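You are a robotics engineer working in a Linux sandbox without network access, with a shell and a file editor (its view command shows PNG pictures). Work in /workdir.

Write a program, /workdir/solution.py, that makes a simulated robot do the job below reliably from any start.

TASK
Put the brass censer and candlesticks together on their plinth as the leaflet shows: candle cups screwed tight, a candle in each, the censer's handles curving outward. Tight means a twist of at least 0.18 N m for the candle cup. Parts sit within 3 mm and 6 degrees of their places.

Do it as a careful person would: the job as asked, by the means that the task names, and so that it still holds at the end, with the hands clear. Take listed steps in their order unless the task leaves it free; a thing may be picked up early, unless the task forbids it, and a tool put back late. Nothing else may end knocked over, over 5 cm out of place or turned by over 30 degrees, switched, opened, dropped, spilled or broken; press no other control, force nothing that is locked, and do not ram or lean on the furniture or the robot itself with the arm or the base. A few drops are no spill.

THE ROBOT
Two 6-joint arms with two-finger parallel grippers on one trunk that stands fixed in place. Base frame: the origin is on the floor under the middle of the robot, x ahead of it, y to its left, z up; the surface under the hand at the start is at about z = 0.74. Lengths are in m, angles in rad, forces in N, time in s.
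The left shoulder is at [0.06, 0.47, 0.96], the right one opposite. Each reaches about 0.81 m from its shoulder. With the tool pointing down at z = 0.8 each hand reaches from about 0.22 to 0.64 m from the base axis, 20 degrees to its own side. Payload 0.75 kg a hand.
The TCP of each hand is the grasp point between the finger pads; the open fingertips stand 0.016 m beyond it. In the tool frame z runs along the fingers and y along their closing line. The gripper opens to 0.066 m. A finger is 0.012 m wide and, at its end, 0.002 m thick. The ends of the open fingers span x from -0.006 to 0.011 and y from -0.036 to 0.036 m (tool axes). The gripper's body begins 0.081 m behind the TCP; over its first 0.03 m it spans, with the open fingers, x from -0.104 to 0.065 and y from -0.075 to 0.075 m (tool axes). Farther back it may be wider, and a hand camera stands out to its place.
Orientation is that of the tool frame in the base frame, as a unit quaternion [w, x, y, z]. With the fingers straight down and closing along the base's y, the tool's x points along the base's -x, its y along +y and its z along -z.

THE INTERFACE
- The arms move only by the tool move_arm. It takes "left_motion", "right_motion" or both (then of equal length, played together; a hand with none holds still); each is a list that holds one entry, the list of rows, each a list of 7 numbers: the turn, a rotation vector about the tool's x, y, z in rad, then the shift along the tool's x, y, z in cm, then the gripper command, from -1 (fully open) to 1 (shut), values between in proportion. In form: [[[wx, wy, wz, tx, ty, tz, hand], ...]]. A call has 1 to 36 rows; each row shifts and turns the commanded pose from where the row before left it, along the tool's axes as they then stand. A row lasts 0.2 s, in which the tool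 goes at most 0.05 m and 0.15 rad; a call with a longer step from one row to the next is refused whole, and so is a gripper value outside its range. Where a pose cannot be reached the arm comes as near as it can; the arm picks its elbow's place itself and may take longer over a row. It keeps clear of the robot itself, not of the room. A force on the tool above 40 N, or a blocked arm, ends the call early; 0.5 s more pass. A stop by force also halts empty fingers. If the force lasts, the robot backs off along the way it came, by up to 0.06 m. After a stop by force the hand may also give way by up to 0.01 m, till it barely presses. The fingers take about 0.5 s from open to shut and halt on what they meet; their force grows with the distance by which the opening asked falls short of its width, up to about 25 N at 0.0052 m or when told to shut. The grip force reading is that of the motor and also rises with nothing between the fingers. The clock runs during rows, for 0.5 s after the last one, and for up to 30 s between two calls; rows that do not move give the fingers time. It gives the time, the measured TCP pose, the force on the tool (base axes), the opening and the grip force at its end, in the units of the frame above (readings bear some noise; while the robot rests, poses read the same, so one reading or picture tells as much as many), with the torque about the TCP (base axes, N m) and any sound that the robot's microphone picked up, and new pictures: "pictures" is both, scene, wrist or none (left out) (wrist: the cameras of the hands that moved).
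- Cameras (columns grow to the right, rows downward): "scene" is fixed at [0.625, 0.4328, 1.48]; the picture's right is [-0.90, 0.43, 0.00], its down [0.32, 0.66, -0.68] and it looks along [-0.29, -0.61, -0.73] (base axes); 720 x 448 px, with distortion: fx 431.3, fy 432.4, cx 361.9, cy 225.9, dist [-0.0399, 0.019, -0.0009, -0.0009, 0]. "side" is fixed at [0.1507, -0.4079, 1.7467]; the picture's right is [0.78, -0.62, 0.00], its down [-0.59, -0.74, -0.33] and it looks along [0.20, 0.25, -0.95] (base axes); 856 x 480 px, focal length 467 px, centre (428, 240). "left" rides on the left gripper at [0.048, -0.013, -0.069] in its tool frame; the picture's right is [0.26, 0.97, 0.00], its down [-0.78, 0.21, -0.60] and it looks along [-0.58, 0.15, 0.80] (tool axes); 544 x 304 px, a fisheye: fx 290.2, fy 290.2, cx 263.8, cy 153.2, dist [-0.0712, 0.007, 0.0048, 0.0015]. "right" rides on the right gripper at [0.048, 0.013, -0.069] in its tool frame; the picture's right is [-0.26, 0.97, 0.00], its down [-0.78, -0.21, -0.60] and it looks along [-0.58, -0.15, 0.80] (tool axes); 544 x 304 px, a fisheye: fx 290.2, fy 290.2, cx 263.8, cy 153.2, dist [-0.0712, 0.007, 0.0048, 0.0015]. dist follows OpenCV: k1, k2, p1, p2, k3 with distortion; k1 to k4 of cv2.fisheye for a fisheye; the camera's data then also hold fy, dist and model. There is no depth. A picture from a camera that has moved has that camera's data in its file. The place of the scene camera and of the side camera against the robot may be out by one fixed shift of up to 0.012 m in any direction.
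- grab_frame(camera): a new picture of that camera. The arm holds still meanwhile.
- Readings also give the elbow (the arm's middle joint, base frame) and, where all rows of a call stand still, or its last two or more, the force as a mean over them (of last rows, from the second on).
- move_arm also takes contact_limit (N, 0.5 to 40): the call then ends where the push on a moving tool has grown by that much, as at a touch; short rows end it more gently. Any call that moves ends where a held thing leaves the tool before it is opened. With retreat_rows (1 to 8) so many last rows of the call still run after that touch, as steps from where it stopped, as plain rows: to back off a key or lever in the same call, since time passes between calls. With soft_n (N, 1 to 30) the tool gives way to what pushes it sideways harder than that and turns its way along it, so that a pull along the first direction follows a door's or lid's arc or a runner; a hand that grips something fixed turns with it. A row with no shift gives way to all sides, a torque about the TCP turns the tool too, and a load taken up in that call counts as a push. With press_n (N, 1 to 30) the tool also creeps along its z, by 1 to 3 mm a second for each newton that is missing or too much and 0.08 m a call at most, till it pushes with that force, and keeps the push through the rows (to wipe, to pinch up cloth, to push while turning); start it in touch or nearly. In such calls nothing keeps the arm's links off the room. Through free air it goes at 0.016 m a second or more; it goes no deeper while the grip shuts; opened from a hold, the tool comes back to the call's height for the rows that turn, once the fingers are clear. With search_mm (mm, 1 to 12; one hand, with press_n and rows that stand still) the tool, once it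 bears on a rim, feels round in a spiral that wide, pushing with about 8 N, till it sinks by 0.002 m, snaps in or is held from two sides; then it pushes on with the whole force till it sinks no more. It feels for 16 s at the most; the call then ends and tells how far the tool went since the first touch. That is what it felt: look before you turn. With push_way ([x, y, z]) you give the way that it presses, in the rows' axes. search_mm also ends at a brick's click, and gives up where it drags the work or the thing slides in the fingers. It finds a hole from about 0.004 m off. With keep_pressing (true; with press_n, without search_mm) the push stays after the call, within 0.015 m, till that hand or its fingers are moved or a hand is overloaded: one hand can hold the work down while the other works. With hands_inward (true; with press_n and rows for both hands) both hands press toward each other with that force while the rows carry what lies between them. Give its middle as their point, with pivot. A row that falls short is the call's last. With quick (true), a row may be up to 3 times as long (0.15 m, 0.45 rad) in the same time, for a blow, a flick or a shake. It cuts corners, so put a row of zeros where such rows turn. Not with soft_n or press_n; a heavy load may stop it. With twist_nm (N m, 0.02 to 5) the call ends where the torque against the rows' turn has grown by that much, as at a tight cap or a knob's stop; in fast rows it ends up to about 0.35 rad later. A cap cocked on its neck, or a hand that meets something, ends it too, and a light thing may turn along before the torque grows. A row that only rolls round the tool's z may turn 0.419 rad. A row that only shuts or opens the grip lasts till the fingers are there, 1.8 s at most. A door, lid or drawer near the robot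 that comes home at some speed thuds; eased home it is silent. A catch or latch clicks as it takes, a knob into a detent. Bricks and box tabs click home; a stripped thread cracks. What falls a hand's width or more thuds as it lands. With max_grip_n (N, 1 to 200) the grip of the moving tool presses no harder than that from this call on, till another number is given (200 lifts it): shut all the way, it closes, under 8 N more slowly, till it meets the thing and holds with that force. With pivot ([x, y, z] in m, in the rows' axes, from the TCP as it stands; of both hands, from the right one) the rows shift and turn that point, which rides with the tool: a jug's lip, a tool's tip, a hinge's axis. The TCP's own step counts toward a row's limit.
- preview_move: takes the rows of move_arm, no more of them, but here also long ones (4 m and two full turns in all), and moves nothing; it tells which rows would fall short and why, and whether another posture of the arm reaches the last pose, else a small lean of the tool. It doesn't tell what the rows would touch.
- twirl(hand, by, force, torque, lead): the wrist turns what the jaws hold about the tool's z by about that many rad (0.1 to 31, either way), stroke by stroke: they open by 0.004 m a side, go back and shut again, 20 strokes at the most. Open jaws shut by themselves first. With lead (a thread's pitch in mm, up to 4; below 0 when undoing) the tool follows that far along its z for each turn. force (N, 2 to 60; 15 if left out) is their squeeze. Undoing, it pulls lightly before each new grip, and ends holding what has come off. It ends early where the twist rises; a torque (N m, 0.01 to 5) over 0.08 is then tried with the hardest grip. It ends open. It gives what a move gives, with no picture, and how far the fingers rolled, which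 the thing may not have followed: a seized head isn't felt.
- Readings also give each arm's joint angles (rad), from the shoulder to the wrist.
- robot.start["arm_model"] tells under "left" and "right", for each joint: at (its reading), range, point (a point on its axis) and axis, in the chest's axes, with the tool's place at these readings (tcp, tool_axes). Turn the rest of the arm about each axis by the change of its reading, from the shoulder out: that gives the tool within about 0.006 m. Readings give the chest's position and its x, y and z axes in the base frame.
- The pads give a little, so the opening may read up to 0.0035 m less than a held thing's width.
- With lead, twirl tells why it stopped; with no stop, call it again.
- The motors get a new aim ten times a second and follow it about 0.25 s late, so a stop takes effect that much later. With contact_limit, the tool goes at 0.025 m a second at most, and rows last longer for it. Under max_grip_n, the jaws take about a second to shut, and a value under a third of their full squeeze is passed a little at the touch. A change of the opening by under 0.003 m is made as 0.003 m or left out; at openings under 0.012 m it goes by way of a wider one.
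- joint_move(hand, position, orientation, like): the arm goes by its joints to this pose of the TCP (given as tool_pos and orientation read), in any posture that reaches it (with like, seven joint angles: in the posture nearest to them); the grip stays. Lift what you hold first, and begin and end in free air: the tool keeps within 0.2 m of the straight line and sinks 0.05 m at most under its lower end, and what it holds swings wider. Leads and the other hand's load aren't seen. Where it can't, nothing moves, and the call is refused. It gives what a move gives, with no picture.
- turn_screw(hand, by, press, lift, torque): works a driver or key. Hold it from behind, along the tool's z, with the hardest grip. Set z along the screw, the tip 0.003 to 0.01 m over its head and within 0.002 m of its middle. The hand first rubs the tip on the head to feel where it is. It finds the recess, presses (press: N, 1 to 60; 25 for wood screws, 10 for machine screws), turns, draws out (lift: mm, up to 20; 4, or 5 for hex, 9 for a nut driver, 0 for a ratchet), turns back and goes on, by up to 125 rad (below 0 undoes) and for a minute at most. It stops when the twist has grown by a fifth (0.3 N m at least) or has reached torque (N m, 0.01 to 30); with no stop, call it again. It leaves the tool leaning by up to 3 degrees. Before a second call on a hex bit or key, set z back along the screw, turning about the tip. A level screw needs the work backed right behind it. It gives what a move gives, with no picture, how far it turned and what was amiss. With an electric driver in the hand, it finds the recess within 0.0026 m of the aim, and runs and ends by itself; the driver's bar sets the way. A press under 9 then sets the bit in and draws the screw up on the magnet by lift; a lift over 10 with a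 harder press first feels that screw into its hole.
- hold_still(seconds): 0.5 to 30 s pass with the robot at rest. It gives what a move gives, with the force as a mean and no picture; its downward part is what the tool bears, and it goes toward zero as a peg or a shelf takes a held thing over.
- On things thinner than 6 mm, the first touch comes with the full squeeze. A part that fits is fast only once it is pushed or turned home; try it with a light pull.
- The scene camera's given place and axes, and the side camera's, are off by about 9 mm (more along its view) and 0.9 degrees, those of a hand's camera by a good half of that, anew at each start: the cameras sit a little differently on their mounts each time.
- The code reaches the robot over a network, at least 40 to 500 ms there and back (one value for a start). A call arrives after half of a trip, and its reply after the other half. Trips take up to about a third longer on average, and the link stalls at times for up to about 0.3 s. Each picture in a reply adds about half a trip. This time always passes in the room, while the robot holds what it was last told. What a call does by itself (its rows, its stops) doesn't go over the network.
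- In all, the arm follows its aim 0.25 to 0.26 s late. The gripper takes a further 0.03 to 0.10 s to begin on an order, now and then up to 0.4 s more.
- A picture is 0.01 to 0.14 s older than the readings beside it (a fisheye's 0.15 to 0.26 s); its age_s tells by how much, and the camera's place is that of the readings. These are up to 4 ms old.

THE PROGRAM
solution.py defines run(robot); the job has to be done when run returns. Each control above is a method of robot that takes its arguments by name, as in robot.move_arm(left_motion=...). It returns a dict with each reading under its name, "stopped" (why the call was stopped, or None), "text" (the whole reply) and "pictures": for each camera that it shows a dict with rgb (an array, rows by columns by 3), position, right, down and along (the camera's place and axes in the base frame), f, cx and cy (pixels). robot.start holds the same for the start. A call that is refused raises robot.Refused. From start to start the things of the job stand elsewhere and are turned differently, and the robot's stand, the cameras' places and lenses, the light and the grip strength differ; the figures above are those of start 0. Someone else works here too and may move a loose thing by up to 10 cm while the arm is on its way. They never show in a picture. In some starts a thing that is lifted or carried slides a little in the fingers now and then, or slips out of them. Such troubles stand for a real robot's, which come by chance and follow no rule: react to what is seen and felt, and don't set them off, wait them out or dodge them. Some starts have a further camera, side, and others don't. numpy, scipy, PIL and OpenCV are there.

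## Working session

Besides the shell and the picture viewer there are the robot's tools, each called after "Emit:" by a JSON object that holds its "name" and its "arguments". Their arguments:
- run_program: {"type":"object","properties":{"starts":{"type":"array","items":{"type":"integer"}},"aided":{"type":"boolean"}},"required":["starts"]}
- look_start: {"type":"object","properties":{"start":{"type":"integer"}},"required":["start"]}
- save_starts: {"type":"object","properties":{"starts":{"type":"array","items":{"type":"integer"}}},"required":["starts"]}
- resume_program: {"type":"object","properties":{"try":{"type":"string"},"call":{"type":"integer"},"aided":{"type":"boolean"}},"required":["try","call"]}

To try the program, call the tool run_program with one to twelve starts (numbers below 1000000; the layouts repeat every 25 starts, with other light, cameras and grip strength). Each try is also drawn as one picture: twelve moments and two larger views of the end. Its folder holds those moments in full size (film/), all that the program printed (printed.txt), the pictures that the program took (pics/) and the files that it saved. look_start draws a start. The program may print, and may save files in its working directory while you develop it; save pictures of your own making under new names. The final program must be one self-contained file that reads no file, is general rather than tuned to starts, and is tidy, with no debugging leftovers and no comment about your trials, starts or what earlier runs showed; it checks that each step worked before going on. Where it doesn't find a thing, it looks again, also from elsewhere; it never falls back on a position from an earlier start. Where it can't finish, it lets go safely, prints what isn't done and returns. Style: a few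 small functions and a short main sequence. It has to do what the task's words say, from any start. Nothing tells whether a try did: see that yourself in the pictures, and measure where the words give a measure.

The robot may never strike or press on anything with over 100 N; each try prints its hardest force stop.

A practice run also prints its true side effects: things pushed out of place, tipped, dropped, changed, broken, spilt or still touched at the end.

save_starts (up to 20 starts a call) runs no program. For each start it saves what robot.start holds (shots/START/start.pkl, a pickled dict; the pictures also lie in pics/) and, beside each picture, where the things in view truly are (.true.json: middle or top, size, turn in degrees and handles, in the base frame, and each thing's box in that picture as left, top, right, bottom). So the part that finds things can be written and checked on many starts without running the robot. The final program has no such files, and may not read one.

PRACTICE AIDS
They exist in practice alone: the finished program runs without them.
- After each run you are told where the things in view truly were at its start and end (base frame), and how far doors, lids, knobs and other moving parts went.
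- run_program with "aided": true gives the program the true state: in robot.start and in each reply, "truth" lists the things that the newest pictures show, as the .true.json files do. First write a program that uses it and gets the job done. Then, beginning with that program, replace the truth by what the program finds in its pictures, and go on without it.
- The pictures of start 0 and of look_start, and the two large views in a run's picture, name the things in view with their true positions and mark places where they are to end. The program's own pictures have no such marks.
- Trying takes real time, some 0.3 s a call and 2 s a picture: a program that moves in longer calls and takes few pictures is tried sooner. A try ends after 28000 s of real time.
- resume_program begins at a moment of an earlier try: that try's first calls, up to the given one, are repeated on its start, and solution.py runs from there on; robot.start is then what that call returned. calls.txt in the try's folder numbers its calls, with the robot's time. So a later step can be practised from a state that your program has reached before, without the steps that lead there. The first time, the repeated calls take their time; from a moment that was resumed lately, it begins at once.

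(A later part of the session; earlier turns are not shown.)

```bash
cd /workdir; cat src/e_fit.py src/f_world.py
```

```text
# ---------------------------------------------------------------- fitting a shape to a picture

def spread_of(shift, turn):
    """A pose's covariance from its deviations in mm and degrees, one for all three axes or one each."""
    return np.diag(np.r_[np.full(3, MM) * shift, np.full(3, DEG) * turn] ** 2)


def lever(points):
    """How points, given from a centre, move with a nudge about that centre."""
    turning = np.swapaxes(np.cross(np.eye(3), points[..., None, :]), -1, -2)
    return np.concatenate([np.broadcast_to(np.eye(3), turning.shape), turning], -1)


def hidden(eye, points, things):
    """Which points the things hide from the eye."""
    result = np.zeros(len(points), bool)
    for thing in things:
        if not result.all():
            result[~result] = thing.hides(eye, points[~result])
    return result


class Trace:
    """The edges that a thing should show in a view, and how their pixels move when it is nudged."""

    def __init__(self, view, kind, pose, others, most=240):
        self.view, self.kind, shape = view, kind, kind.shape
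        eye = apply(inverse(pose), view.eye)
        point, tangent, outward, contour, crease = shape.outline(eye)
        keep = np.flatnonzero((contour | crease) & view.shows(apply(pose, point)))
        stride = 1 + len(keep) // (2 * most)
        keep = keep[::stride]
        keep = keep[~shape.hides(eye, point[keep])]
        keep = keep[~hidden(view.eye, apply(pose, point[keep]), others)]
        beyond = point[keep] + 1.5 * MM * unit(outward[keep])
        beyond += 0.1 * unit(beyond - eye)
        alike = [other for other in others if other.kind and other.kind.matter == kind.matter]
        self.rim = contour[keep] & ~shape.hides(eye, beyond) & ~hidden(view.eye, apply(pose, beyond), alike)
        self.weight = np.where(contour[keep], 1, 0.5)
        points = apply(pose, point[keep])
        self.pixels = view.project(points)
        slopes = np.stack([view.project(points + 1e-5 * axis) - self.pixels for axis in np.eye(3)], -1) / 1e-5
        along, out = (np.einsum('nij,nj->ni', slopes, v[keep] @ pose[:3, :3].T) for v in (tangent, outward))
        self.normals = unit(along)[:, ::-1] * [1, -1]
        self.normals *= np.where((self.normals * out).sum(1) < 0, -1, 1)[:, None]
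        self.motion = slopes @ lever(points - pose[:3, 3])
        self.across = np.einsum('ni,nij->nj', self.normals, self.motion)
        self.extent = (length(along) * shape.pitch * stride)[self.rim].sum()

    def border(self, pixels, normals, margin):
        """How much the thing's material lies inside the pixels and not outside."""
        inside, outside = (self.view.sample(self.view.matter[self.kind.matter], pixels + side * margin * normals)
                           for side in (-1, 1))
        return inside * (1 - outside)

    def rate(self, nudges, margin):
        """How well the rim lies on the picture after each nudge."""
        some = np.flatnonzero(self.rim)[::1 + self.rim.sum() // 70]
        pixels = self.pixels[some] + np.einsum('nij,kj->kni', self.motion[some], nudges)
        contrast = self.view.contrast(pixels, self.normals[some])
        return (self.border(pixels, self.normals[some], margin) + 0.5 * contrast / (contrast + 10)).mean(1)

    def doubt(self, spread):
        """How far the edges may be off, in pixels."""
        return np.sqrt(((self.across @ spread) * self.across).sum(1).mean())

    def seek(self, spread, count=700):
        """The best of many nudges within the spread, drawn ever closer round the best so far."""
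        values, vectors = np.linalg.eigh(spread)
        root, best, scale = vectors * np.sqrt(np.maximum(values, 0)), np.zeros(6), 1.3
        draws, doubt = np.random.default_rng(0), self.doubt(spread)
        while scale * doubt > 1:
            tries = np.vstack([best, best + scale * draws.normal(size=(count, 6))])
            margin = np.clip(0.5 * scale * doubt, 2, max(2, self.extent / 40))
            best = tries[np.argmax(self.rate(tries @ root.T, margin) - 0.004 * (tries ** 2).sum(1))]
            scale /= 2.2
        return root @ best

    def settle(self, spread, offset, blurs):
        """Draws the edges onto the picture's; offset is how far the pose is already from the expected one.

        Gives the further nudge, what the picture tells about it (matrix and vector) and the share of the
        edges that were met. A seventh unknown takes up a rim that shows a little too wide or too narrow.
        """
        found, strength = self.view.steps(self.pixels, self.normals, max(3, round(2.5 * blurs[0])))
        pixels = self.pixels[:, None] + found[..., None] * self.normals[:, None]
        border = self.border(pixels, self.normals[:, None], 2)
        strength = strength * np.where(self.rim[:, None], 0.25 + 0.75 * border, 0.6)
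        design, nudge = np.c_[self.across, self.rim], np.zeros(7)
        for blur in blurs:
            pull = strength * np.exp(-0.5 * ((found - (design @ nudge)[:, None]) / blur) ** 2)
            met = pull.sum(1) / (pull.sum(1) + 0.1)
            weighted = design.T * met * self.weight / max(1, len(met) / 80) / (0.5 * blur) ** 2
            matrix = weighted @ design + np.diag([0] * 6 + [1 / 0.4 ** 2])
            vector = weighted @ ((pull * found).sum(1) / (pull.sum(1) + 1e-9))
            link = matrix[:6, 6] / matrix[6, 6]
            info, told = matrix[:6, :6] - np.outer(link, matrix[6, :6]), vector[:6] - link * vector[6]
            told = told + info @ offset
            nudge[:6] = spread @ np.linalg.solve(np.eye(6) + info @ spread, told) - offset
            nudge[6] = (vector[6] - matrix[6, :6] @ nudge[:6]) / matrix[6, 6]
        return nudge[:6], info, told, np.average(met, weights=self.weight * (1 + self.rim))


@dataclass
class Fit:
    pose: np.ndarray
    info: np.ndarray
    told: np.ndarray
    met: float          # the share of the edges that were met
    border: float       # the share of the rim at which the material ends
    extent: float       # the rim's length in pixels
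    score: float

    @property
    def good(self):
        return bool(self.met > 0.55 and self.border > 0.2)

    def evidence(self, spread):
        """The picture's log-likelihood if the expected pose has this spread."""
        mixed = np.eye(6) + self.info @ spread
        return (self.told @ spread @ np.linalg.solve(mixed, self.told) - np.linalg.slogdet(mixed)[1]) / 2


def refine(view, kind, expected, spread, others, pose):
    """Settles a thing's edges from a pose on; None where too little of it shows."""
    for blurs in ((2.5, 2.5, 2, 2, 1.5, 1.5), (1.5, 1.2, 1.2, 1, 1, 1)):
        trace = Trace(view, kind, pose, others)
        if trace.rim.sum() < 10:
            return None
        nudge, info, told, met = trace.settle(spread, gap(pose, expected), blurs)
        pose = nudged(pose, nudge)
    border = trace.border((trace.pixels + trace.motion @ nudge)[None], trace.normals, 2.5)[0, trace.rim].mean()
    off = gap(pose, expected)
    return Fit(pose, info, told, met, border, trace.extent,
               met + 0.3 * border - 0.002 * off @ np.linalg.solve(spread, off))


def fit(view, kind, expected, spread, others):
    """Fits a thing near its expected pose; None where too little of it would show."""
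    trace = Trace(view, kind, expected, others)
    if trace.rim.sum() < 10 or trace.extent < max(40, 10 * trace.doubt(spread)):
        return None
    starts = [expected] + ([nudged(expected, trace.seek(spread))] if trace.doubt(spread) > 1.5 else [])
    fits = [found for start in starts if (found := refine(view, kind, expected, spread, others, start))]
    return max(fits, key=lambda found: found.score, default=None)


# ---------------------------------------------------------------- what is known of the things' places

def carried(arm_to_point, axes=np.eye(3)):
    """How a point moves and turns with a nudge, given in those axes, of the thing that carries it."""
    return np.vstack([lever(arm_to_point), np.eye(6)[3:]]) @ block_diag(axes, axes)


class Body:
    """A thing with its pose on its parent: another thing, a hand or, with none, the table."""

    def __init__(self, kind):
        self.kind, self.parent, self.local = kind, None, np.eye(4)
        self.seen = None        # in the newest picture: True, False, or None if it was out of sight
        self.sightings, self.misses = 0, 0
        self.origin = None      # its parent and pose before it was last picked up

    @property
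    def pose(self):
        return self.local if self.parent is None else self.parent.pose @ self.local

    @property
    def place(self):
        return self.pose[:3, 3]

    @property
    def root(self):
        return self.parent.root if isinstance(self.parent, Body) else self

    def rests_on(self, other):
        return self.parent is other or isinstance(self.parent, Body) and self.parent.rests_on(other)

    def motion(self, point):
        return carried(point - self.place, np.eye(3) if self.parent is None else self.parent.pose[:3, :3])

    def correct(self, step):
        self.local = nudged(self.local, step)

    @property
    def dots(self):
        return apply(self.pose, self.kind.shape.dots)

    def hides(self, eye, points):
        inward = inverse(self.pose)
        return self.kind.shape.hides(apply(inward, eye), apply(inward, points))


class World:
    """A Kalman filter over the poses of all things and the errors of both arms."""

    def __init__(self):
        self.cov, self.slots, self.bodies = np.zeros((0, 0)), {}, []
        self.back = 0.5         # the farthest x of any thing
        self.pegs = []          # points on the pegs that hold parts on the trays
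        self.lost = {}          # for each kind, where one was when it went missing

    def reset(self, node, spread):
        """Forgets what was known of a thing or an arm, but for this spread."""
        if node not in self.slots:
            self.slots[node] = slice(len(self.cov), len(self.cov) + len(spread))
            self.cov = block_diag(self.cov, spread)
        self.fade(self.slots[node], 0, spread)

    def fade(self, slot, kept, spread):
        self.cov[slot] *= kept
        self.cov[:, slot] *= kept
        self.cov[slot, slot] += spread

    def loosen(self, body, spread):
        self.fade(self.slots[body], 1, spread)

    def put(self, body, parent, pose, spread):
        """Notes that a body is now on that parent."""
        body.parent, body.local = parent, pose if parent is None else inverse(parent.pose) @ pose
        self.reset(body, spread)
        if body not in self.bodies:
            self.bodies.append(body)
        return body

    def forget(self, body):
        if body.sightings > 1:
            self.lost[body.kind] = body.place
        self.bodies = [b for b in self.bodies if b is not body and not b.rests_on(body)]

    def of_kind(self, kind):
        return [body for body in self.bodies if body.kind is kind]

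    def in_sight(self, body):
        """Whether the newest picture showed the body or, unless it showed it missing, something joined to it."""
        return body.seen or body.misses < 2 and any(b.seen for b in self.bodies if b.root is body.root)

    def motion(self, node, point):
        """How a point that rides on the node moves with each of the unknowns."""
        rows = np.zeros((6, len(self.cov)))
        while node is not None:
            rows[:, self.slots[node]] = node.motion(point)
            node = node.parent
        return rows

    def expect(self, arm, view, body):
        """How a body's pose before the camera moves with the unknowns, its spread, and what may hide the body."""
        view.pose = arm.camera
        link = self.motion(body, body.place) - self.motion(arm, body.place)
        ray = body.place - view.eye
        noise = spread_of(0.1 + 0.7 * length(ray), 0.02 / body.kind.shape.size)
        noise[:3, :3] += np.outer(ray, ray) * 0.004 ** 2
        others = [arm.pads() if body.parent is arm else arm.fingers()] + [b for b in self.bodies if b is not body]
        return link, link @ self.cov @ link.T + noise, others

    def allow(self, arm, view, body, shift):
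        """Loosens a body by the spread shift if the view shows that it has moved."""
        _, tight, others = self.expect(arm, view, body)
        wide = tight + body.motion(body.place) @ shift @ body.motion(body.place).T
        found = fit(view, body.kind, body.pose, wide, others)
        if found and found.good and found.evidence(wide) - found.evidence(tight) > 15:
            unmoved = fit(view, body.kind, body.pose, tight, others)
            dbg('MOVED' if not unmoved or found.met > unmoved.met + 0.09 else 'stays', body.kind.name, gap(found.pose, body.pose) * U, round(found.evidence(wide) - found.evidence(tight)), round(found.met * 100), unmoved and round(unmoved.met * 100))
            if not unmoved or found.met > unmoved.met + 0.09:
                self.loosen(body, shift)

    def measure(self, arm, view, body):
        """Fits one body to the view and learns from it."""
        link, spread, others = self.expect(arm, view, body)
        found = fit(view, body.kind, body.pose, spread, others)
        body.found = found  # dbg
        body.seen = found and found.good
        body.misses = 0 if body.seen else body.misses + (found is not None)
        if body.seen:
            gain = self.cov @ link.T @ np.linalg.inv(np.eye(6) + found.info @ spread)
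            step = gain @ found.told
            self.cov = self.cov - gain @ found.info @ link @ self.cov
            self.cov = (self.cov + self.cov.T) / 2
            for node, slot in self.slots.items():
                node.correct(step[slot])
            view.pose = arm.camera
            body.sightings += 1
        return body.seen

    def study(self, arm, view):
        """Fits all bodies to the view: first what is in the hand, then the large and the well known."""
        def order(body):
            size = body.kind.shape.size / length(body.place - view.eye)
            doubt = np.sqrt(np.trace(self.cov[self.slots[body], self.slots[body]][:3, :3]))
            return body.parent is not arm, -size / (doubt + 3 * MM)

        for body in sorted(self.bodies, key=order):
            body.seen = None
            if length(body.place - view.eye) < 0.4 + body.kind.shape.size / 2:
                self.measure(arm, view, body)
```

```bash
cd /workdir; cat src/g_arm.py src/h_travel.py
```

```text
# ---------------------------------------------------------------- the arms

JOINTS = [0, 1, 3, 4, 5, 6]
WIDEST = 0.066
PAD = np.array([2.5, 0, 8]) * MM    # where the fingers hold best, in the hand's frame
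FINGER_HULLS = [ConvexHull(np.array(corners) * MM).equations for corners in (
    [(9, 0, 16), (-1, 0, 16), (-23, 0, -45), (16, 0, -45), (14, 21, -19), (-14, 21, -19)],
    [(14, 19, -17), (16, 31, -21), (17, 36, -32), (21, 33, -55), (-21, 36, -30), (-26, 0, -55), (16, 0, -55),
     (-26, 55, -60)])]


class Trouble(Exception):
    """A step did not work out."""


def within_hull(eye, points, planes, margin):
    """Which lines from the eye to the points pass through a convex hull."""
    start, end = (p @ planes[:, :3].T + planes[:, 3] - margin for p in (eye, points))
    crossing = start / np.where(start == end, 1e-12, start - end)
    enter, leave = np.where(start > 0, crossing, 0).max(1), np.where(end > 0, crossing, 1).min(1)
    return (enter < leave) & ~((start > 0) & (end > 0)).any(1)


@dataclass
class Fingers:
    pose: np.ndarray
    width: float
    margin: float
    kind = None

    def hides(self, eye, points):
        inward, result = inverse(self.pose), np.zeros(len(points), bool)
        for side in (-1, 1):
            start, ends = (apply(inward, p) * [1, side, 1] - [0, self.width / 2, 0] for p in (eye, points))
            for planes in FINGER_HULLS:
                result |= within_hull(start, ends, planes, self.margin)
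        return result


class Linkage:
    """An arm's geometry, with the errors by which its hand lies elsewhere than it is read.

    The errors: joint offsets, sag, play, the hand's mount, the shoulder's mount, and a rest that holds
    only near the present posture.
    """
    parent = None
    REST = spread_of(1.0, 0.25)
    SPREAD = block_diag(np.diag(np.r_[[0.03] * 6, 0.05, 0.05, 0.3, 0.3, [0.003] * 6] ** 2),
                        spread_of(1.5, 0.5), spread_of(3, 0.3), REST)

    def __init__(self, start, side):
        model = start['arm_model'][side]
        chest = frame(start['chest position'], np.array(start['chest axes']).T)
        self.zero = np.array(model['at'])[JOINTS]
        self.axes = unit(np.array(model['axis'])[JOINTS] @ chest[:3, :3].T)
        self.points = apply(chest, np.array(model['point'])[JOINTS])
        self.tool = chest @ frame(model['tcp'], Rotation.from_matrix(np.array(model['tool_axes']).T).as_matrix())
        self.low, self.high = (np.array(model['range'])[JOINTS] + [0.08, -0.08]).T
        self.low[2], self.low[4] = 0.48, 0.3        # short of the stretched elbow and the straight wrist
        self.shoulder = self.points[1]
        self.errors = np.zeros(len(self.SPREAD))
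        self.joints, self.slack, self.misread = self.zero, np.zeros(6), np.eye(4)

    def chain(self, joints):
        """The tool's pose by the plain geometry, and the joints' axes and places."""
        pose, axes, points = np.eye(4), [], []
        for axis, point, angle in zip(self.axes, self.points, joints - self.zero):
            axes.append(pose[:3, :3] @ axis)
            points.append(apply(pose, point))
            turn = frame(turn=axis * angle)
            turn[:3, 3] = point - turn[:3, :3] @ point
            pose = pose @ turn
        return pose @ self.tool, np.array(axes), np.array(points)

    def burdens(self, joints):
        """Numbers in proportion to the torque that the arm's weight puts on each joint."""
        pose, axes, points = self.chain(joints)
        masses = np.array([[0.8, 0.4, 1]] * 2 + [[0, 0.4, 1]] + [[0, 0, 1]] * 3)
        places = np.array([points[2], points[4], apply(pose, -0.1 * UP)])
        return (axes * np.cross(UP, masses @ places - masses.sum(1)[:, None] * points)).sum(1)

    def bending(self, joints):
        """How the true joint angles depend on the first errors."""
        return np.c_[np.eye(6), np.diag(self.burdens(joints))[:, 1:5], np.diag(self.slack)]

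    def hand_at(self, joints):
        """The hand's true pose at these joint readings, and how it moves with each joint."""
        bend, mount, base, rest = np.split(self.errors, [16, 22, 28])
        pose, axes, points = self.chain(joints + self.bending(joints) @ bend)
        slopes = np.vstack([np.cross(axes, pose[:3, 3] - points).T, axes.T])
        stand = frame(self.shoulder + base[:3], base[3:]) @ frame(-self.shoulder)
        return nudged(stand @ pose @ self.misread @ frame(mount[:3], mount[3:]), rest), slopes

    def correct(self, step):
        self.errors = self.errors + step
        self.pose, slopes = self.hand_at(self.joints)
        self.effects = np.c_[slopes @ self.bending(self.joints), carried(np.zeros(3), self.pose[:3, :3]),
                             carried(self.pose[:3, 3] - self.shoulder), np.eye(6)]

    def motion(self, point):
        return carried(point - self.pose[:3, 3]) @ self.effects

    def posture_toward(self, goal):
        """An ordinary posture, with the arm and the hand turned the way of the goal."""
        bearings = [np.arctan2(*(place - self.shoulder)[1::-1]) for place in (goal[:3, 3], self.points[4])]
        joints = np.array([self.zero[0] + self.axes[0, 2] * (bearings[0] - bearings[1]), 0.5, 1.2, 0, 1.4, 0])
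        pose, axes, _ = self.chain(joints)
        joints[5] = wrap(np.sign(axes[5, 2]) * (heading(goal) - heading(pose)))
        return joints

    def solve(self, goal, joints=None, stiff=0.3):
        """The joints that bring the hand nearest to a pose, and by how much they miss it.

        stiff is the length by which a turn's error counts against a shift's.
        """
        joints = np.clip(self.posture_toward(goal) if joints is None else joints, self.low, self.high)
        weights = np.repeat([1, stiff], 3)
        for _ in range(25):
            pose, slopes = self.hand_at(joints)
            miss, slopes = gap(goal, pose) * weights, slopes * weights[:, None]
            for _ in range(2):
                step = np.linalg.solve(slopes.T @ slopes + 1e-5 * np.eye(6), slopes.T @ miss)
                stuck = (joints <= self.low) & (step < 0) | (joints >= self.high) & (step > 0)
                slopes = slopes * ~stuck
            joints = np.clip(joints + step / max(1, abs(step).max() / 0.4), self.low, self.high)
            if abs(step).max() < 1e-4:
                break
        return joints, length(miss)


class Arm(Linkage):
    """Moves an arm by its joints, taking up the band in which each of them sticks."""

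    def __init__(self, robot, world, side):
        super().__init__(robot.start, side)
        self.robot, self.world, self.side = robot, world, side
        world.reset(self, self.SPREAD)
        self.note(robot.start)
        picture = robot.start['pictures'][side]
        axes = Rotation.from_matrix(np.array([picture[k] for k in ('right', 'down', 'along')]).T).as_matrix()
        self.mount = inverse(self.read) @ frame(picture['position'], axes)
        self.bias, self.opening, self.tuned = np.zeros(6), WIDEST, False
        self.lose_aim()

    @property
    def camera(self):
        return self.pose @ self.mount

    @property
    def place(self):
        return self.pose[:3, 3]

    @property
    def load(self):
        return next((body for body in self.world.bodies if body.parent is self), None)

    def holds(self, kind):
        return -min(5, kind.width / 2) < self.width / MM - kind.width < 3.5

    def fingers(self, margin=1.2 * MM):
        return Fingers(self.pose, self.width, margin)

    def pads(self):
        """The fingers as they hide what they hold, whose edges show right up to them."""
        return Fingers(self.pose, max(self.width, self.load.kind.width * MM) + 1.2 * MM, 0)

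    def play(self, spread):
        """The spread of the load's pose in the hand, from that of its slide and swivel between the pads."""
        swing = carried(self.load.local[:3, 3] - PAD)
        return swing @ spread @ swing.T

    def note(self, reply):
        """Takes in the readings of a reply."""
        joints = np.array(reply[self.side + '_joint angles'])[JOINTS]
        kept, end = np.exp(-length(joints - self.joints) / 0.6), self.world.slots[self].stop
        self.world.fade(slice(end - 6, end), kept, (1 - kept ** 2) * self.REST)
        self.errors[-6:] *= kept
        w, *xyz = reply[self.side + '_orientation']
        self.read = frame(reply[self.side + '_tool_pos'], Rotation.from_quat([*xyz, w]).as_matrix())
        self.joints, self.misread = joints, inverse(self.chain(joints)[0]) @ self.read
        self.width, self.reply = reply[self.side + '_gripper_width'], reply
        self.correct(0)
        return reply

    def lose_aim(self):
        """After a stop the robot goes on from about where the hand is."""
        self.aim, self.command, self.slack, self.anchored = self.joints, self.read, np.zeros(6), False

    def anchor(self):
        """Sets the robot's commanded pose to the known aim."""
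        command = self.chain(self.aim)[0]
        *xyz, w = Rotation.from_matrix(command[:3, :3]).as_quat()
        try:
            self.note(self.robot.joint_move(hand=self.side, position=command[:3, 3].tolist(), orientation=[w, *xyz],
                                            like=np.insert(self.aim, 2, 0).tolist()))
        except self.robot.Refused as refusal:
            dbg('ANCHOR REFUSED', refusal)
            self.send([command])
        else:
            self.command, self.anchored = command, True
            self.feel_load()

    def feel_load(self):
        dropped = self.load
        if dropped and not self.holds(dropped.kind):
            dbg('DROP', dropped.kind.name, dropped.place * 1000)
            self.world.forget(dropped)
            raise Trouble(f'the {dropped.kind.name} has left the fingers')

    def send(self, commands, **options):
        """Plays commanded poses; tells whether they ran to their end without meeting the twist asked for."""
        rows = []
        for command in commands:
            whole = gap(command, self.command)
            count = int(max(length(whole[:3]) / 0.047, length(whole[3:]) / 0.14)) + 1
            for _ in range(count):
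                shift, turn = whole.reshape(2, 3) / count @ self.command[:3, :3]
                rows.append([*turn, *100 * shift, 1 - 2 * self.opening / WIDEST])
                self.command = nudged(self.command, whole / count)
        for first in range(0, len(rows), 36):
            motion = {self.side + '_motion': [np.array(rows[first:first + 36]).tolist()]}
            stopped = self.note(self.robot.move_arm(**motion, **options))['stopped']
            if stopped:
                self.lose_aim()
            self.feel_load()
            if stopped and 'torque' not in stopped:
                raise Trouble(f'the {self.side} arm was {stopped}')
            if stopped:
                return False
        return True

    def paced(self, path, speed):
        """Points along a path of joint angles, one for each row, easing in and out."""
        poses = [self.chain(joints)[0] for joints in path]
        steps = np.array([gap(b, a) for a, b in zip(poses, poses[1:])])
        rows = np.max([abs(np.diff(path, axis=0))[:, :3].max(1) / 0.07, length(steps[:, :3]) / 0.025,
                       length(steps[:, 3:]) / 0.09], 0) / speed
        rows = np.r_[0, np.cumsum(rows + 1e-9)]
        share = np.linspace(0, 1, int(rows[-1]) + 3)[1:]
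        return np.array([np.interp(share ** 2 * (3 - 2 * share) * rows[-1], rows, angles) for angles in path.T]).T

    def lag(self, joints, slack):
        """How far the joints trail their aims under weight and friction, going the ways of slack (-1, 0 or 1)."""
        burdens = self.burdens(joints)
        sag = [0, -5, -6, 0, -2, 0] - burdens * [0, 27, 0, 60, 20, 0]
        friction = [2.7, 8, 7, 3, 3.5, 3] + abs(burdens) * [0, 14, 0, 15, 15, 0]
        return (sag + slack * friction) / 1000 + self.bias

    def follow(self, path, speed=1.0, free=True, **options):
        """Goes along a path of joint angles; after a move in free air it learns from what is left over."""
        if not self.anchored:
            self.relax()
        aims, reached, start = [], self.joints, self.joints
        for joints in self.paced(np.array([self.joints, *path]), speed):
            moving = abs(joints - reached) > 0.0008
            slack = np.where(moving, np.sign(joints - reached), self.slack)
            if not aims and (slack != self.slack).any():
                aims.append(np.where(slack != self.slack, reached + self.lag(reached, slack), self.aim))
            self.slack, reached = slack, np.where(moving, joints, reached)
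            self.aim = np.where(moving, joints + self.lag(joints, slack), self.aim)
            aims.append(self.aim)
        ended = self.send([self.chain(aim)[0] for aim in aims + aims[-1:]], **options)
        if abs(reached - self.joints).max() > 0.06:
            dbg('ASTRAY', (reached - self.joints) * 1000) if ended else 0
            self.anchored = False
        if free and self.anchored:
            went = (self.joints - start) * self.slack > 0.008
            self.bias += 0.3 * np.clip(reached - self.joints, -0.01, 0.01) * went
        return ended

    def dip(self, depth):
        """Lowers the hand by the shoulder alone, since every other joint jerks it aside."""
        self.follow([self.joints + np.eye(6)[1] * depth / -self.hand_at(self.joints)[1][2, 1]], 0.2, free=False)

    def relax(self):
        """Stops pressing."""
        self.slack = np.zeros(6)
        self.aim = self.joints + self.lag(self.joints, self.slack)
        self.send([self.chain(self.aim)[0]]) if self.anchored else self.anchor()

    def line_to(self, goal):
        """The joint path of a straight line."""
        whole, path = gap(goal, self.pose), [self.joints]
        for share in np.linspace(0, 1, 2 + int(length(whole[:3]) / 0.015 + length(whole[3:]) / 0.2))[1:]:
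            path.append(self.solve(nudged(self.pose, share * whole), path[-1])[0])
        return path[1:]

    def glide(self, goal, speed=0.5, **options):
        self.follow(self.line_to(goal), speed, **options)

    def set_opening(self, opening):
        self.opening = np.clip(opening, 0, WIDEST)
        self.send([self.command] * 4)

    def picture(self):
        self.send([self.command], pictures='wrist')
        return self.reply['pictures'][self.side]

    def look(self, watched=None):
        """Takes a picture and learns from it; what is held may have slid, and what is watched may have been moved."""
        view = View(self.picture(), self.camera)
        if self.load:
            self.world.allow(self, view, self.load, self.play(spread_of((2.5, 0.2, 4), (0.3, 5, 0.3))))
        if watched:
            self.world.allow(self, view, watched.root, spread_of((6, 6, 0.3), (0.1, 0.1, 5)))
        self.world.study(self, view)
        view.fingers = self.fingers()
        return view


def finger_edges(width):
    """Points on the fingertips' outline in the hand's frame, with the direction in which each finger ends."""
    near, far, inner, outer = np.array([(9.14, 0.14, 16), (-1.14, 0, 16), (-10.2, 2.4, -10), (14.7, 15.5, -15)]) * MM
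    rows = []
    for start, end, shares, outward in ((near, far, np.linspace(0.2, 0.8, 8), (0, -1, 0)),
                                        (far, inner, np.linspace(0.1, 1, 16), (0, -1, 0)),
                                        (near, outer, np.linspace(0.1, 0.75, 16), (1, 0, 1))):
        points = start + shares[:, None] * (end - start) + [0, width / 2, 0]
        rows += [np.stack(np.broadcast_arrays(points, unit(end - start), outward), 1) * [1, side, 1]
                 for side in (-1, 1)]
    return np.moveaxis(np.concatenate(rows), 1, 0)


def fit_mount(mount, width, pictures):
    """The camera's true pose on the hand, by the dark fingertips in the brightest of several pictures."""
    view = View(dict(pictures[0], rgb=np.max([picture['rgb'] for picture in pictures], 0)), mount)
    points, tangents, outward = finger_edges(width)
    pixels = view.project(points)
    normals = unit(view.project(points + 1e-4 * tangents) - pixels)[:, ::-1] * [1, -1]
    normals *= np.sign(((view.project(points + 1e-4 * outward) - pixels) * normals).sum(1))[:, None]

    def rate(shifts):
        moved = view.project(points[::3] - shifts[:, None])
        inside, outside = (view.sample(view.colour, moved + side * normals[::3]).sum(-1) for side in (-2, 2))
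        return np.clip(np.log((outside + 10) / (inside + 10)), -0.5, 0.8).mean(1)

    grid = np.stack(np.meshgrid(*[np.arange(-15, 15.1, 1) * MM] * 3), -1).reshape(-1, 3)
    nudge, spread = np.r_[grid[rate(grid).argmax()], 0, 0, 0], spread_of(5, 0.35)
    for blur in (3, 2, 2, 1.5, 1, 1, 1):
        pixels = []
        for change in np.vstack([np.zeros(6), 1e-6 * np.eye(6)]):
            view.pose = nudged(mount, nudge + change)
            pixels.append(view.project(points))
        design = ((np.array(pixels[1:]) - pixels[0]) * normals).sum(-1) / 1e-6
        found, strength = view.steps(pixels[0], normals, 6)
        pull = strength * np.exp(-0.5 * (found / blur) ** 2)
        weighted = design / (pull.sum(1) + 0.1) * 4
        nudge = nudge + np.linalg.solve(weighted * pull.sum(1) @ design.T + np.linalg.inv(spread),
                                        weighted @ (pull * found).sum(1) - np.linalg.solve(spread, nudge))
    return nudged(mount, nudge), (pull.sum(1) > 0.1).mean()


# ---------------------------------------------------------------- keeping clear

def downward(place, bearing, pitch=0.0):
    """A hand pose whose camera looks toward the bearing, with the fingers swung out that way by the pitch."""
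    return frame(place, UP * bearing) @ frame(turn=(0, np.pi - pitch, 0))


def hand_boxes(opening):
    """Boxes that hold the camera, the gripper's body, the wrist and the fingers, as pairs of corners in the hand's frame."""
    fingers = np.array([[(-5, 0, 8), (11, 6, 16)], [(-8, 0, -2), (12, 11, 8)], [(-13, 0, -16), (15, 19, -2)],
                        [(-21, 0, -32), (17, 35, -16)], [(-27, 0, -81), (21, 42, -32)]]) * MM + [0, opening / 2, 0]
    rest = np.array([[(25, -35, -100), (68, 35, -55)], [(-45, -75, -160), (45, 75, -81)],
                     [(-104, -28, -160), (0, 28, -81)], [(-45, -45, -250), (45, 45, -160)]]) * MM
    return np.concatenate([rest, fingers, np.sort(fingers * [1, -1, 1], axis=1)])


class Room:
    """What the hand has to keep clear of: the things, the table, and the leaflet that leans back behind them."""

    def __init__(self, world, skip=None):
        standing = [body for body in world.bodies if body is not skip and not isinstance(body.parent, Arm)]
        self.dots = np.concatenate([np.reshape(world.pegs, (-1, 3))] + [body.dots for body in standing])
        self.back = world.back = max(world.back, self.dots[:, 0].max(initial=0))

    def clearance(self, pose, boxes):
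        """The least distance from these boxes of the hand to anything; only the fingers may come near the table."""
        near = apply(inverse(pose), self.dots[length(self.dots[:, :2] - apply(pose, -0.1 * UP)[:2]) < 0.2])[:, None]
        things = length(np.maximum(np.maximum(boxes[:, 0] - near, near - boxes[:, 1]), 0)).min(initial=1)
        picks = np.indices((2, 2, 2)).reshape(3, -1).T
        x, _, z = np.moveaxis(apply(pose, boxes[:, picks, range(3)]), -1, 0)
        leaflet = (self.back + 0.05 + 0.55 * (z - TABLE) - x).min()
        return min(things, leaflet, z.min() - TABLE + 10 * MM, z[:4].min() - TABLE - 10 * MM)


def travel(arm, joints):
    """Goes to a posture: straight up, across above all things, and straight down."""
    room, goal, boxes = Room(arm.world), arm.hand_at(joints)[0], hand_boxes(arm.opening)
    if arm.load:
        dots = apply(arm.load.local, arm.load.kind.shape.dots)
        boxes = np.concatenate([boxes, [[dots.min(0), dots.max(0)]]])
    for height in max(arm.place[2], goal[2, 3]) + np.arange(0, 0.2, 0.015):
        first, last = (arm.solve(raised(pose, height - pose[2, 3]), seed, 0.1)[0]
                       for pose, seed in ((arm.pose, arm.joints), (goal, joints)))
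        if min(room.clearance(arm.hand_at(q)[0], boxes) for q in np.linspace(first, last, 16)) > 0.022:
            break
    dbg('travel height %.3f' % height)
    for stop, speed in ((first, 0.7), (last, 1), (joints, 0.7)):
        if abs(stop - arm.joints).max() > 0.02 or stop is joints:
            arm.follow([stop], speed)
        if arm.anchored and stop is last:
            arm.anchor()


def look_at(arm, x, y, bearing, height=0.23, level=TABLE, slant=0.45):
    """Brings the open hand to a height over a place, or higher to keep clear, to look at it toward the bearing."""
    room, arm.opening = Room(arm.world), WIDEST
    for height in height + np.arange(0, 0.15, 0.015):
        between_fingers = [slant * (height + 0.07) - 0.048, arm.mount[1, 3] * min(height, 0.12) / 0.069, 0]
        joints = arm.solve(downward((x, y, level + height), bearing) @ frame(between_fingers), stiff=0.1)[0]
        if room.clearance(arm.hand_at(joints)[0], hand_boxes(WIDEST)) > 0.022:
            break
    travel(arm, joints)


def bearing_of(arm, place):
    return np.arctan2(*(place - arm.shoulder)[1::-1])
```

```bash
cd /workdir; cat src/i_find.py src/i_stray.py src/j_search.py
```

```text
# ---------------------------------------------------------------- finding things

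def seeds(view, kind, places, others):
    """Poses among the places at which the kind's material fills its shape in the view, the best first."""
    shape, rated = kind.shape, []
    places = places[view.shows(places + shape.middle) & (length(places - view.eye) < 0.38 + shape.size / 3)]
    places = places[~hidden(view.eye, places + shape.middle + 0.2 * unit(places + shape.middle - view.eye), others)]
    for angle in np.arange(0, kind.period or 0.1, 25 * DEG) if len(places) else ():
        spokes = apply(frame(turn=UP * angle), shape.dots[::1 + len(shape.dots) // 30] - shape.middle)
        inside, around = (view.sample(view.matter[kind.matter], view.project(
            places[:, None] + shape.middle + reach * spokes)).mean(1) for reach in (0.6, 1.6))
        rated += [(rate, frame(place, UP * angle)) for rate, place in zip(inside - 0.4 * around, places) if rate > 0.35]
    return [pose for _, pose in sorted(rated, key=lambda pair: -pair[0])[:120]]


def guesses(view, kind, area, others):
    """A few rough poses within the area (x range, y range) at which the kind's rim lies on the view's edges."""
    spacing = max(0.014, kind.shape.size / 5)
    level = TABLE if kind is PLINTH else TRAY
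    places = np.stack(np.meshgrid(*(np.arange(*ends, spacing) for ends in area), [level]), -1).reshape(-1, 3)
    spread = spread_of(np.array([1, 1, 0]) * spacing / MM / 2.5, (0, 0, 10 * bool(kind.period)))
    rated, best = [], []
    for pose in seeds(view, kind, places, others):
        trace = Trace(view, kind, pose, others, most=60)
        if trace.rim.sum() >= 12:
            nudge = trace.seek(spread, 150)
            rated.append((trace.rate(nudge[None], 2.5)[0] * min(1, trace.extent / 120), nudged(pose, nudge)))
    for _, pose in sorted(rated, key=lambda pair: -pair[0]):
        if sum(length(pose[:3, 3] - other[:3, 3]) < spacing for other in best) < 1 + bool(kind.period):
            best.append(pose)
    return best[:6]


def merit(view, kind, found):
    """How sure a fit is of a thing that stands free: its edges met, its material, and enough of it in sight."""
    if found is None:
        return 0
    hull = cv2.convexHull(np.float32(view.project(apply(found.pose, kind.shape.dots))))
    return found.met * found.border * min(1, found.extent / (0.75 * cv2.arcLength(hull, True)))


def matches(arm, view, kinds, area):
    """The merit, kind and pose of each likely thing in the view that is not known yet, the surest first."""
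    world, found = arm.world, []
    others = [arm.fingers(), *world.bodies]
    for kind in kinds:
        for pose in guesses(view, kind, area, others):
            link = world.motion(arm, pose[:3, 3])
            spread = link @ world.cov @ link.T + spread_of((3, 3, 1.5), (0.3, 0.3, 4))
            fitted = fit(view, kind, pose, spread, others)
            if (rate := merit(view, kind, fitted)) > 0.58:
                ray = fitted.pose[:3, 3] - view.eye
                place = view.eye + ray * (pose[2, 3] - view.eye[2]) / ray[2]
                found.append((rate, kind, frame(place, UP * heading(fitted.pose))))
            dbg('match', kind.name, pose[:2, 3] * 1000, round(float(rate), 2)) if rate > 0.45 else 0
    return sorted(found, key=lambda match: -match[0])


def covered(view, kind, pose, bodies):
    """Whether a known thing takes up the place of this one in the view."""
    middle = view.project(apply(pose, kind.shape.middle))
    hulls = (cv2.convexHull(np.float32(view.project(body.dots))) for body in bodies if body.kind not in RACKED)
    return any(cv2.pointPolygonTest(hull, middle.tolist(), False) >= 0 for hull in hulls)


def missing(world, kinds):
    return [kind for kind in kinds if len(world.of_kind(kind)) < 1 + (kind in PAIRS)]


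def discover(arm, view, kinds, area):
    """Notes the missing things that show in the view, and drops the loose ones that are not there after all."""
    world = arm.world
    for body in world.bodies:
        laden = body.root.kind is PLINTH and any(b.parent is body.root for b in world.bodies)
        if body.misses >= min(2, body.sightings) and body.seen is False and not laden:
            dbg('forget', body.kind.name)
            world.forget(body)
    for _, kind, pose in matches(arm, view, missing(world, kinds), area):
        if missing(world, [kind]) and not covered(view, kind, pose, world.bodies):
            spread = spread_of((4, 4, 0.3 if kind is PLINTH else 1.5), (0.1, 0.1, 4))
            body = world.put(Body(kind), None, pose, spread)
            if not world.measure(arm, view, body):
                world.forget(body)


def recognise(arm, view, kind, parent, seat, least=0.4):
    """Notes a missing part if it stands at this pose on the parent, and which way round."""
    world, spread = arm.world, spread_of((1, 1, 0.7 + kind.thread / 2), (1.5, 1.5, 3))
    poses = [parent.pose @ seat @ frame(turn=UP * turn) for turn in (0, np.pi)]
    if missing(world, [kind]) and all(length(b.place - poses[0][:3, 3]) > 0.02 for b in world.of_kind(kind)):
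        fits = [fit(view, kind, pose, spread, [arm.fingers(), *world.bodies]) for pose in poses]
        rates = [found.met * found.border if found else 0 for found in fits]
        dbg('recognise', kind.name, np.round(rates, 2))
        if max(rates) > least:
            world.measure(arm, view, world.put(Body(kind), parent, poses[np.argmax(rates)], spread))


# ---------------------------------------------------------------- finding a part in any attitude

def unexplained(view, kind, bodies):
    """How much each pixel looks like the kind's material; undecided where known things of that material are."""
    image = view.matter[kind.matter].copy()
    if kind.matter == 'wax':
        image = ramp(image, 0.5, 0.9)
    for body in bodies:
        if body.kind.matter == kind.matter:
            hull = cv2.convexHull(np.int32(view.project(body.dots)))
            cv2.fillConvexPoly(image, hull, 0.4)
            cv2.polylines(image, [hull], True, 0.4, 3)
    return image


def patches(view, kind, bodies, area):
    """Places within the area (x range, y range) at which something unknown of the kind's material shows."""
    cell = 0.003
    grid = np.stack(np.meshgrid(*(np.arange(*ends, cell) for ends in area), [TRAY + 0.01]), -1)[:, :, 0]
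    shown = view.shows(grid) & (length(grid - view.eye) < 0.42)
    shown &= view.sample(unexplained(view, kind, bodies), view.project(grid)) > 0.6
    count, labels, stats, _ = cv2.connectedComponentsWithStats(cv2.morphologyEx(
        np.uint8(shown), cv2.MORPH_OPEN, np.ones((2, 2))))
    sizes = stats[:, cv2.CC_STAT_AREA] * cell ** 2 / kind.shape.size ** 2
    return [grid[labels == label].mean(0) for label in range(1, count) if 0.035 < sizes[label] < 2]


def attitudes(views, kind, bodies, place, count=800):
    """Differing poses near a place at which a part's shape lies within its material in all views, the best first."""
    shape, draws = kind.shape, np.random.default_rng(0)
    spokes = draws.permutation(shape.dots)[:50] - shape.middle
    images = [cv2.GaussianBlur(unexplained(view, kind, bodies), (0, 0), 2) for view in views]

    def rate(turns, middles):
        points = middles[:, None] + spokes @ np.swapaxes(turns, 1, 2)
        within = np.mean([view.sample(image, view.project(points)) for view, image in zip(views, images)], (0, 2))
        return within - 20 * np.maximum(TABLE - points[..., 2].min(1), 0)

    turns = Rotation.random(count, draws).as_matrix()
    turns[::8] = Rotation.from_rotvec(np.outer(draws.uniform(0, 2 * np.pi, count // 8), UP)).as_matrix()
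    middles = [*place[:2], TRAY] - np.outer((turns[:, 2] @ spokes.T).min(1), UP)
    rates = rate(turns, middles)
    for scale in np.geomspace(1, 0.1, 40):
        other_turns = Rotation.from_rotvec(draws.normal(size=(count, 3)) * 0.2 * scale).as_matrix() @ turns
        other_middles = middles + draws.normal(size=(count, 3)) * 0.006 * scale
        other_rates = rate(other_turns, other_middles)
        better = other_rates > rates
        turns[better], middles[better], rates[better] = other_turns[better], other_middles[better], other_rates[better]
    telling, poses = [0, 2] if kind.period > np.pi else [2], []
    for best in np.argsort(-rates):
        if all(length((pose[:3, :3] - turns[best])[:, telling].T).max() > 0.5 for pose in poses):
            poses.append(frame(middles[best] - turns[best] @ shape.middle, turns[best]))
    return poses


def levelled(kind, pose):
    """The pose set upright if it nearly is, or else, for a round part, spun till its y axis lies level."""
    axis = pose[:3, 2]
    if lean(pose) < 6 * DEG:
        return frame(pose[:3, 3], UP * heading(pose))
    if kind.period:
        return pose
    return frame(pose[:3, 3], UP * np.arctan2(axis[1], axis[0])) @ frame(turn=(0, lean(pose), 0))


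def fit_views(views, kind, bodies, pose):
    """Fits a part to several views at once; gives its merit and its pose."""
    noise = spread_of(0.7, 0.2)
    for shift, turn in ((2, 6), (1, 3), (0.3, 0.5)):
        swing = carried(-pose[:3, :3] @ kind.shape.middle)
        spread = swing @ spread_of(shift, turn) @ swing.T
        fits = [fit(view, kind, pose, spread + noise, [view.fingers, *bodies]) for view in views]
        info, told = np.linalg.inv(spread), np.zeros(6)
        for found in filter(None, fits):
            kept = np.linalg.inv(np.eye(6) + found.info @ noise)
            info, told = info + kept @ found.info, told + kept @ found.told
        pose = nudged(pose, np.linalg.solve(info, told))
    return np.mean([found.met * (0.5 + found.border / 2) if found else 0 for found in fits]), pose


# ---------------------------------------------------------------- searching

@dataclass
class Ground:
    """A part of the table with the kinds that stand there and the places (x, y, bearing) to look at it from."""
    side: str
    kinds: tuple
    area: tuple
    lookouts: tuple


MIDDLE = Ground('right', (PLINTH,), ((0.17, 0.72), (-0.45, 0)),
                ((0.36, -0.2, 0), (0.44, -0.2, 80), (0.48, -0.22, -10), (0.42, -0.25, -80)))
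DARK_TRAY = Ground('right', CENSER_PARTS, ((0.17, 0.72), (-0.78, -0.35)),
                   ((0.40, -0.53, -90), (0.42, -0.56, 90), (0.45, -0.56, 0), (0.32, -0.56, 170)))
RED_TRAY = Ground('left', CANDLESTICK_PARTS, ((0.17, 0.72), (-0.12, 0.36)),
                  ((0.40, -0.06, -70), (0.37, 0.1, 0), (0.44, 0.1, -90), (0.51, 0.11, -10), (0.43, 0.13, 70)))
GROUNDS = (MIDDLE, DARK_TRAY, RED_TRAY)


def ground_round(place):
    """The ground within a hand's length of a place."""
    x, y = place[:2]
    side, ahead = ('left', -40) if y > -0.06 else ('right', 30 if y > -0.4 else 0)
    return Ground(side, (), ((x - 0.14, x + 0.14), (y - 0.14, y + 0.14)),
                  [(x, y, ahead + turn) for turn in (0, 70, -70)])


def park(arm):
    y = 0.3 if arm.side == 'left' else -0.42
    if length(arm.place - [0.313, y, TABLE + 0.23]) > 0.045:
        look_at(arm, 0.40, y, 0)


def tune(arm):
    """Learns where an arm's camera sits, and leaves the arm parked."""
    pictures = []
    for bearing in (50, -50, 0):
        look_at(arm, 0.40, 0.2 if arm.side == 'left' else -0.35, bearing * DEG)
        pictures.append(arm.picture())
    arm.mount, share = fit_mount(arm.mount, arm.width, pictures)
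    dbg('tuned', arm.side, arm.bias * 1000, share)
    arm.tuned = True
    park(arm)


def search(arm, ground, kinds, rounds=3):
    """Looks over a ground, from ever new places, until all of the kinds are found and seen twice."""
    world, draws = arm.world, np.random.default_rng(len(arm.world.slots))
    for scatter in np.arange(rounds)[:, None] * [0.02, 0.03, 25]:
        for x, y, bearing in ground.lookouts + draws.normal(size=(len(ground.lookouts), 3)) * scatter:
            look_at(arm, x, y, bearing * DEG)
            discover(arm, arm.look(), kinds, ground.area)
            if not missing(world, kinds) and all(b.sightings > 1 for b in world.bodies if b.kind in kinds):
                return


def inspect_rack(arm, rack):
    """Looks along a rack from close by to note what stands in it."""
    kind = RACKED[rack.kind]
    for turn in sorted((90, -90, 60, -120), key=lambda turn: -np.cos(heading(rack.pose) + turn * DEG))[:3]:
        if missing(arm.world, [kind]):
            look_at(arm, *rack.place[:2], heading(rack.pose) + turn * DEG, 0.15)
            view = arm.look(rack)
            for hole in RACK_HOLES if rack.seen else ():
                recognise(arm, view, kind, rack, hole, 0.6 if kind is HANDLE else 0.4)
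    if rack.misses > 1:
        arm.world.forget(rack)


def free_holes(world, kind):
    """The racks, and the poses of the holes in them, that could take a part of this kind."""
    standing = [part for part in world.of_kind(kind) if lean(part.pose) < 30 * DEG]
    return [(rack, rack.pose @ hole) for rack in world.bodies if RACKED.get(rack.kind) is kind for hole in RACK_HOLES
            if all(length(part.place - (rack.pose @ hole)[:3, 3]) > 0.01 for part in standing)]


def examine(arm, kind, place):
    """Looks at a place from four sides, and notes the missing part if it is there in whatever attitude."""
    world, views = arm.world, []
    for turn in (-80, -25, 30, 85):
        look_at(arm, *place[:2], bearing_of(arm, place) + turn * DEG, 0.07 + 0.6 * kind.shape.size)
        views.append(arm.look())
    poses = attitudes(views, kind, world.bodies, place)[:12]
    poses += [pose for _, hole in free_holes(world, kind) for pose in turned(hole, np.pi)]
    rate, pose = max((fit_views(views, kind, world.bodies, pose) for pose in poses), key=lambda pair: pair[0])
    dbg('examined', kind.name, place[:2] * 1000, 'merit %d' % (100 * rate), pose[:3, 3] * 1000, 'lean %.0f' % (lean(pose) / DEG))
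    if rate > 0.6:
        part = world.put(Body(kind), None, levelled(kind, pose), spread_of(1.5, 1.5))
        if not world.measure(arm, views[-1], part):
            world.forget(part)


def hunt(arm, ground, kind):
    """Looks over a ground for a part that has been dropped or moved, and examines whatever may be it."""
    world, examined = arm.world, []
    for x, y, bearing in ground.lookouts:
        look_at(arm, x, y, bearing * DEG)
        places = patches(arm.look(), kind, world.bodies, ground.area)
        for place in sorted(places, key=lambda place: length(place[:2] - np.mean(ground.area, 1))):
            if missing(world, [kind]) and sum(length(place - other) < 0.02 for other in examined) < 2:
                examine(arm, kind, place)
                examined.append(place)
        if not missing(world, [kind]):
            return


def bare_places(arm):
    """Places between the arms round which the pictures show only flat table or tray, and known things."""
    world, cell = arm.world, 0.004
    grid = np.stack(np.meshgrid(np.arange(0.15, 0.56, cell), np.arange(-0.2, 0.2, cell), [TABLE + 0.002]), -1)[:, :, 0]
    points, shown, rough = grid.reshape(-1, 3), False, False
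    for x, y, bearing in ((0.33, 0.0, -90), (0.36, -0.02, -20), (0.30, 0.0, -150)):
        look_at(arm, x, y, bearing * DEG)
        view = arm.look()
        slope = length(np.concatenate([cv2.blur(s, (3, 3)) for s in view.slopes], -1)) / (view.colour.sum(-1) + 60)
        odd = np.uint8((slope > 0.022) | (cv2.blur(view.matter['wood'] + view.matter['cloth'], (7, 7)) < 0.5))
        for body in world.bodies:
            cv2.fillConvexPoly(odd, hull := cv2.convexHull(np.int32(view.project(body.dots))), 0)
            cv2.polylines(odd, [hull], True, 0, 13)
        clear = view.shows(points) & ~arm.fingers(4 * MM).hides(view.eye, points) & (length(points - view.eye) < 0.45)
        odd = view.sample(cv2.dilate(odd, np.ones((3, 3))), view.project(grid)).ravel() > 0
        shown, rough = shown | clear, rough | clear & odd
    room = cv2.distanceTransform(np.pad(np.uint8(shown & ~rough).reshape(grid.shape[:2]), 1), cv2.DIST_L2, 5)
    np.savez('bare.npz', shown=shown.reshape(grid.shape[:2]), rough=rough.reshape(grid.shape[:2]), room=room)  # dbg
    return grid[(room[1:-1, 1:-1] * cell > 0.042) & (grid[..., 0] > Room(world).dots[:, 0].min() - 0.01)]
```

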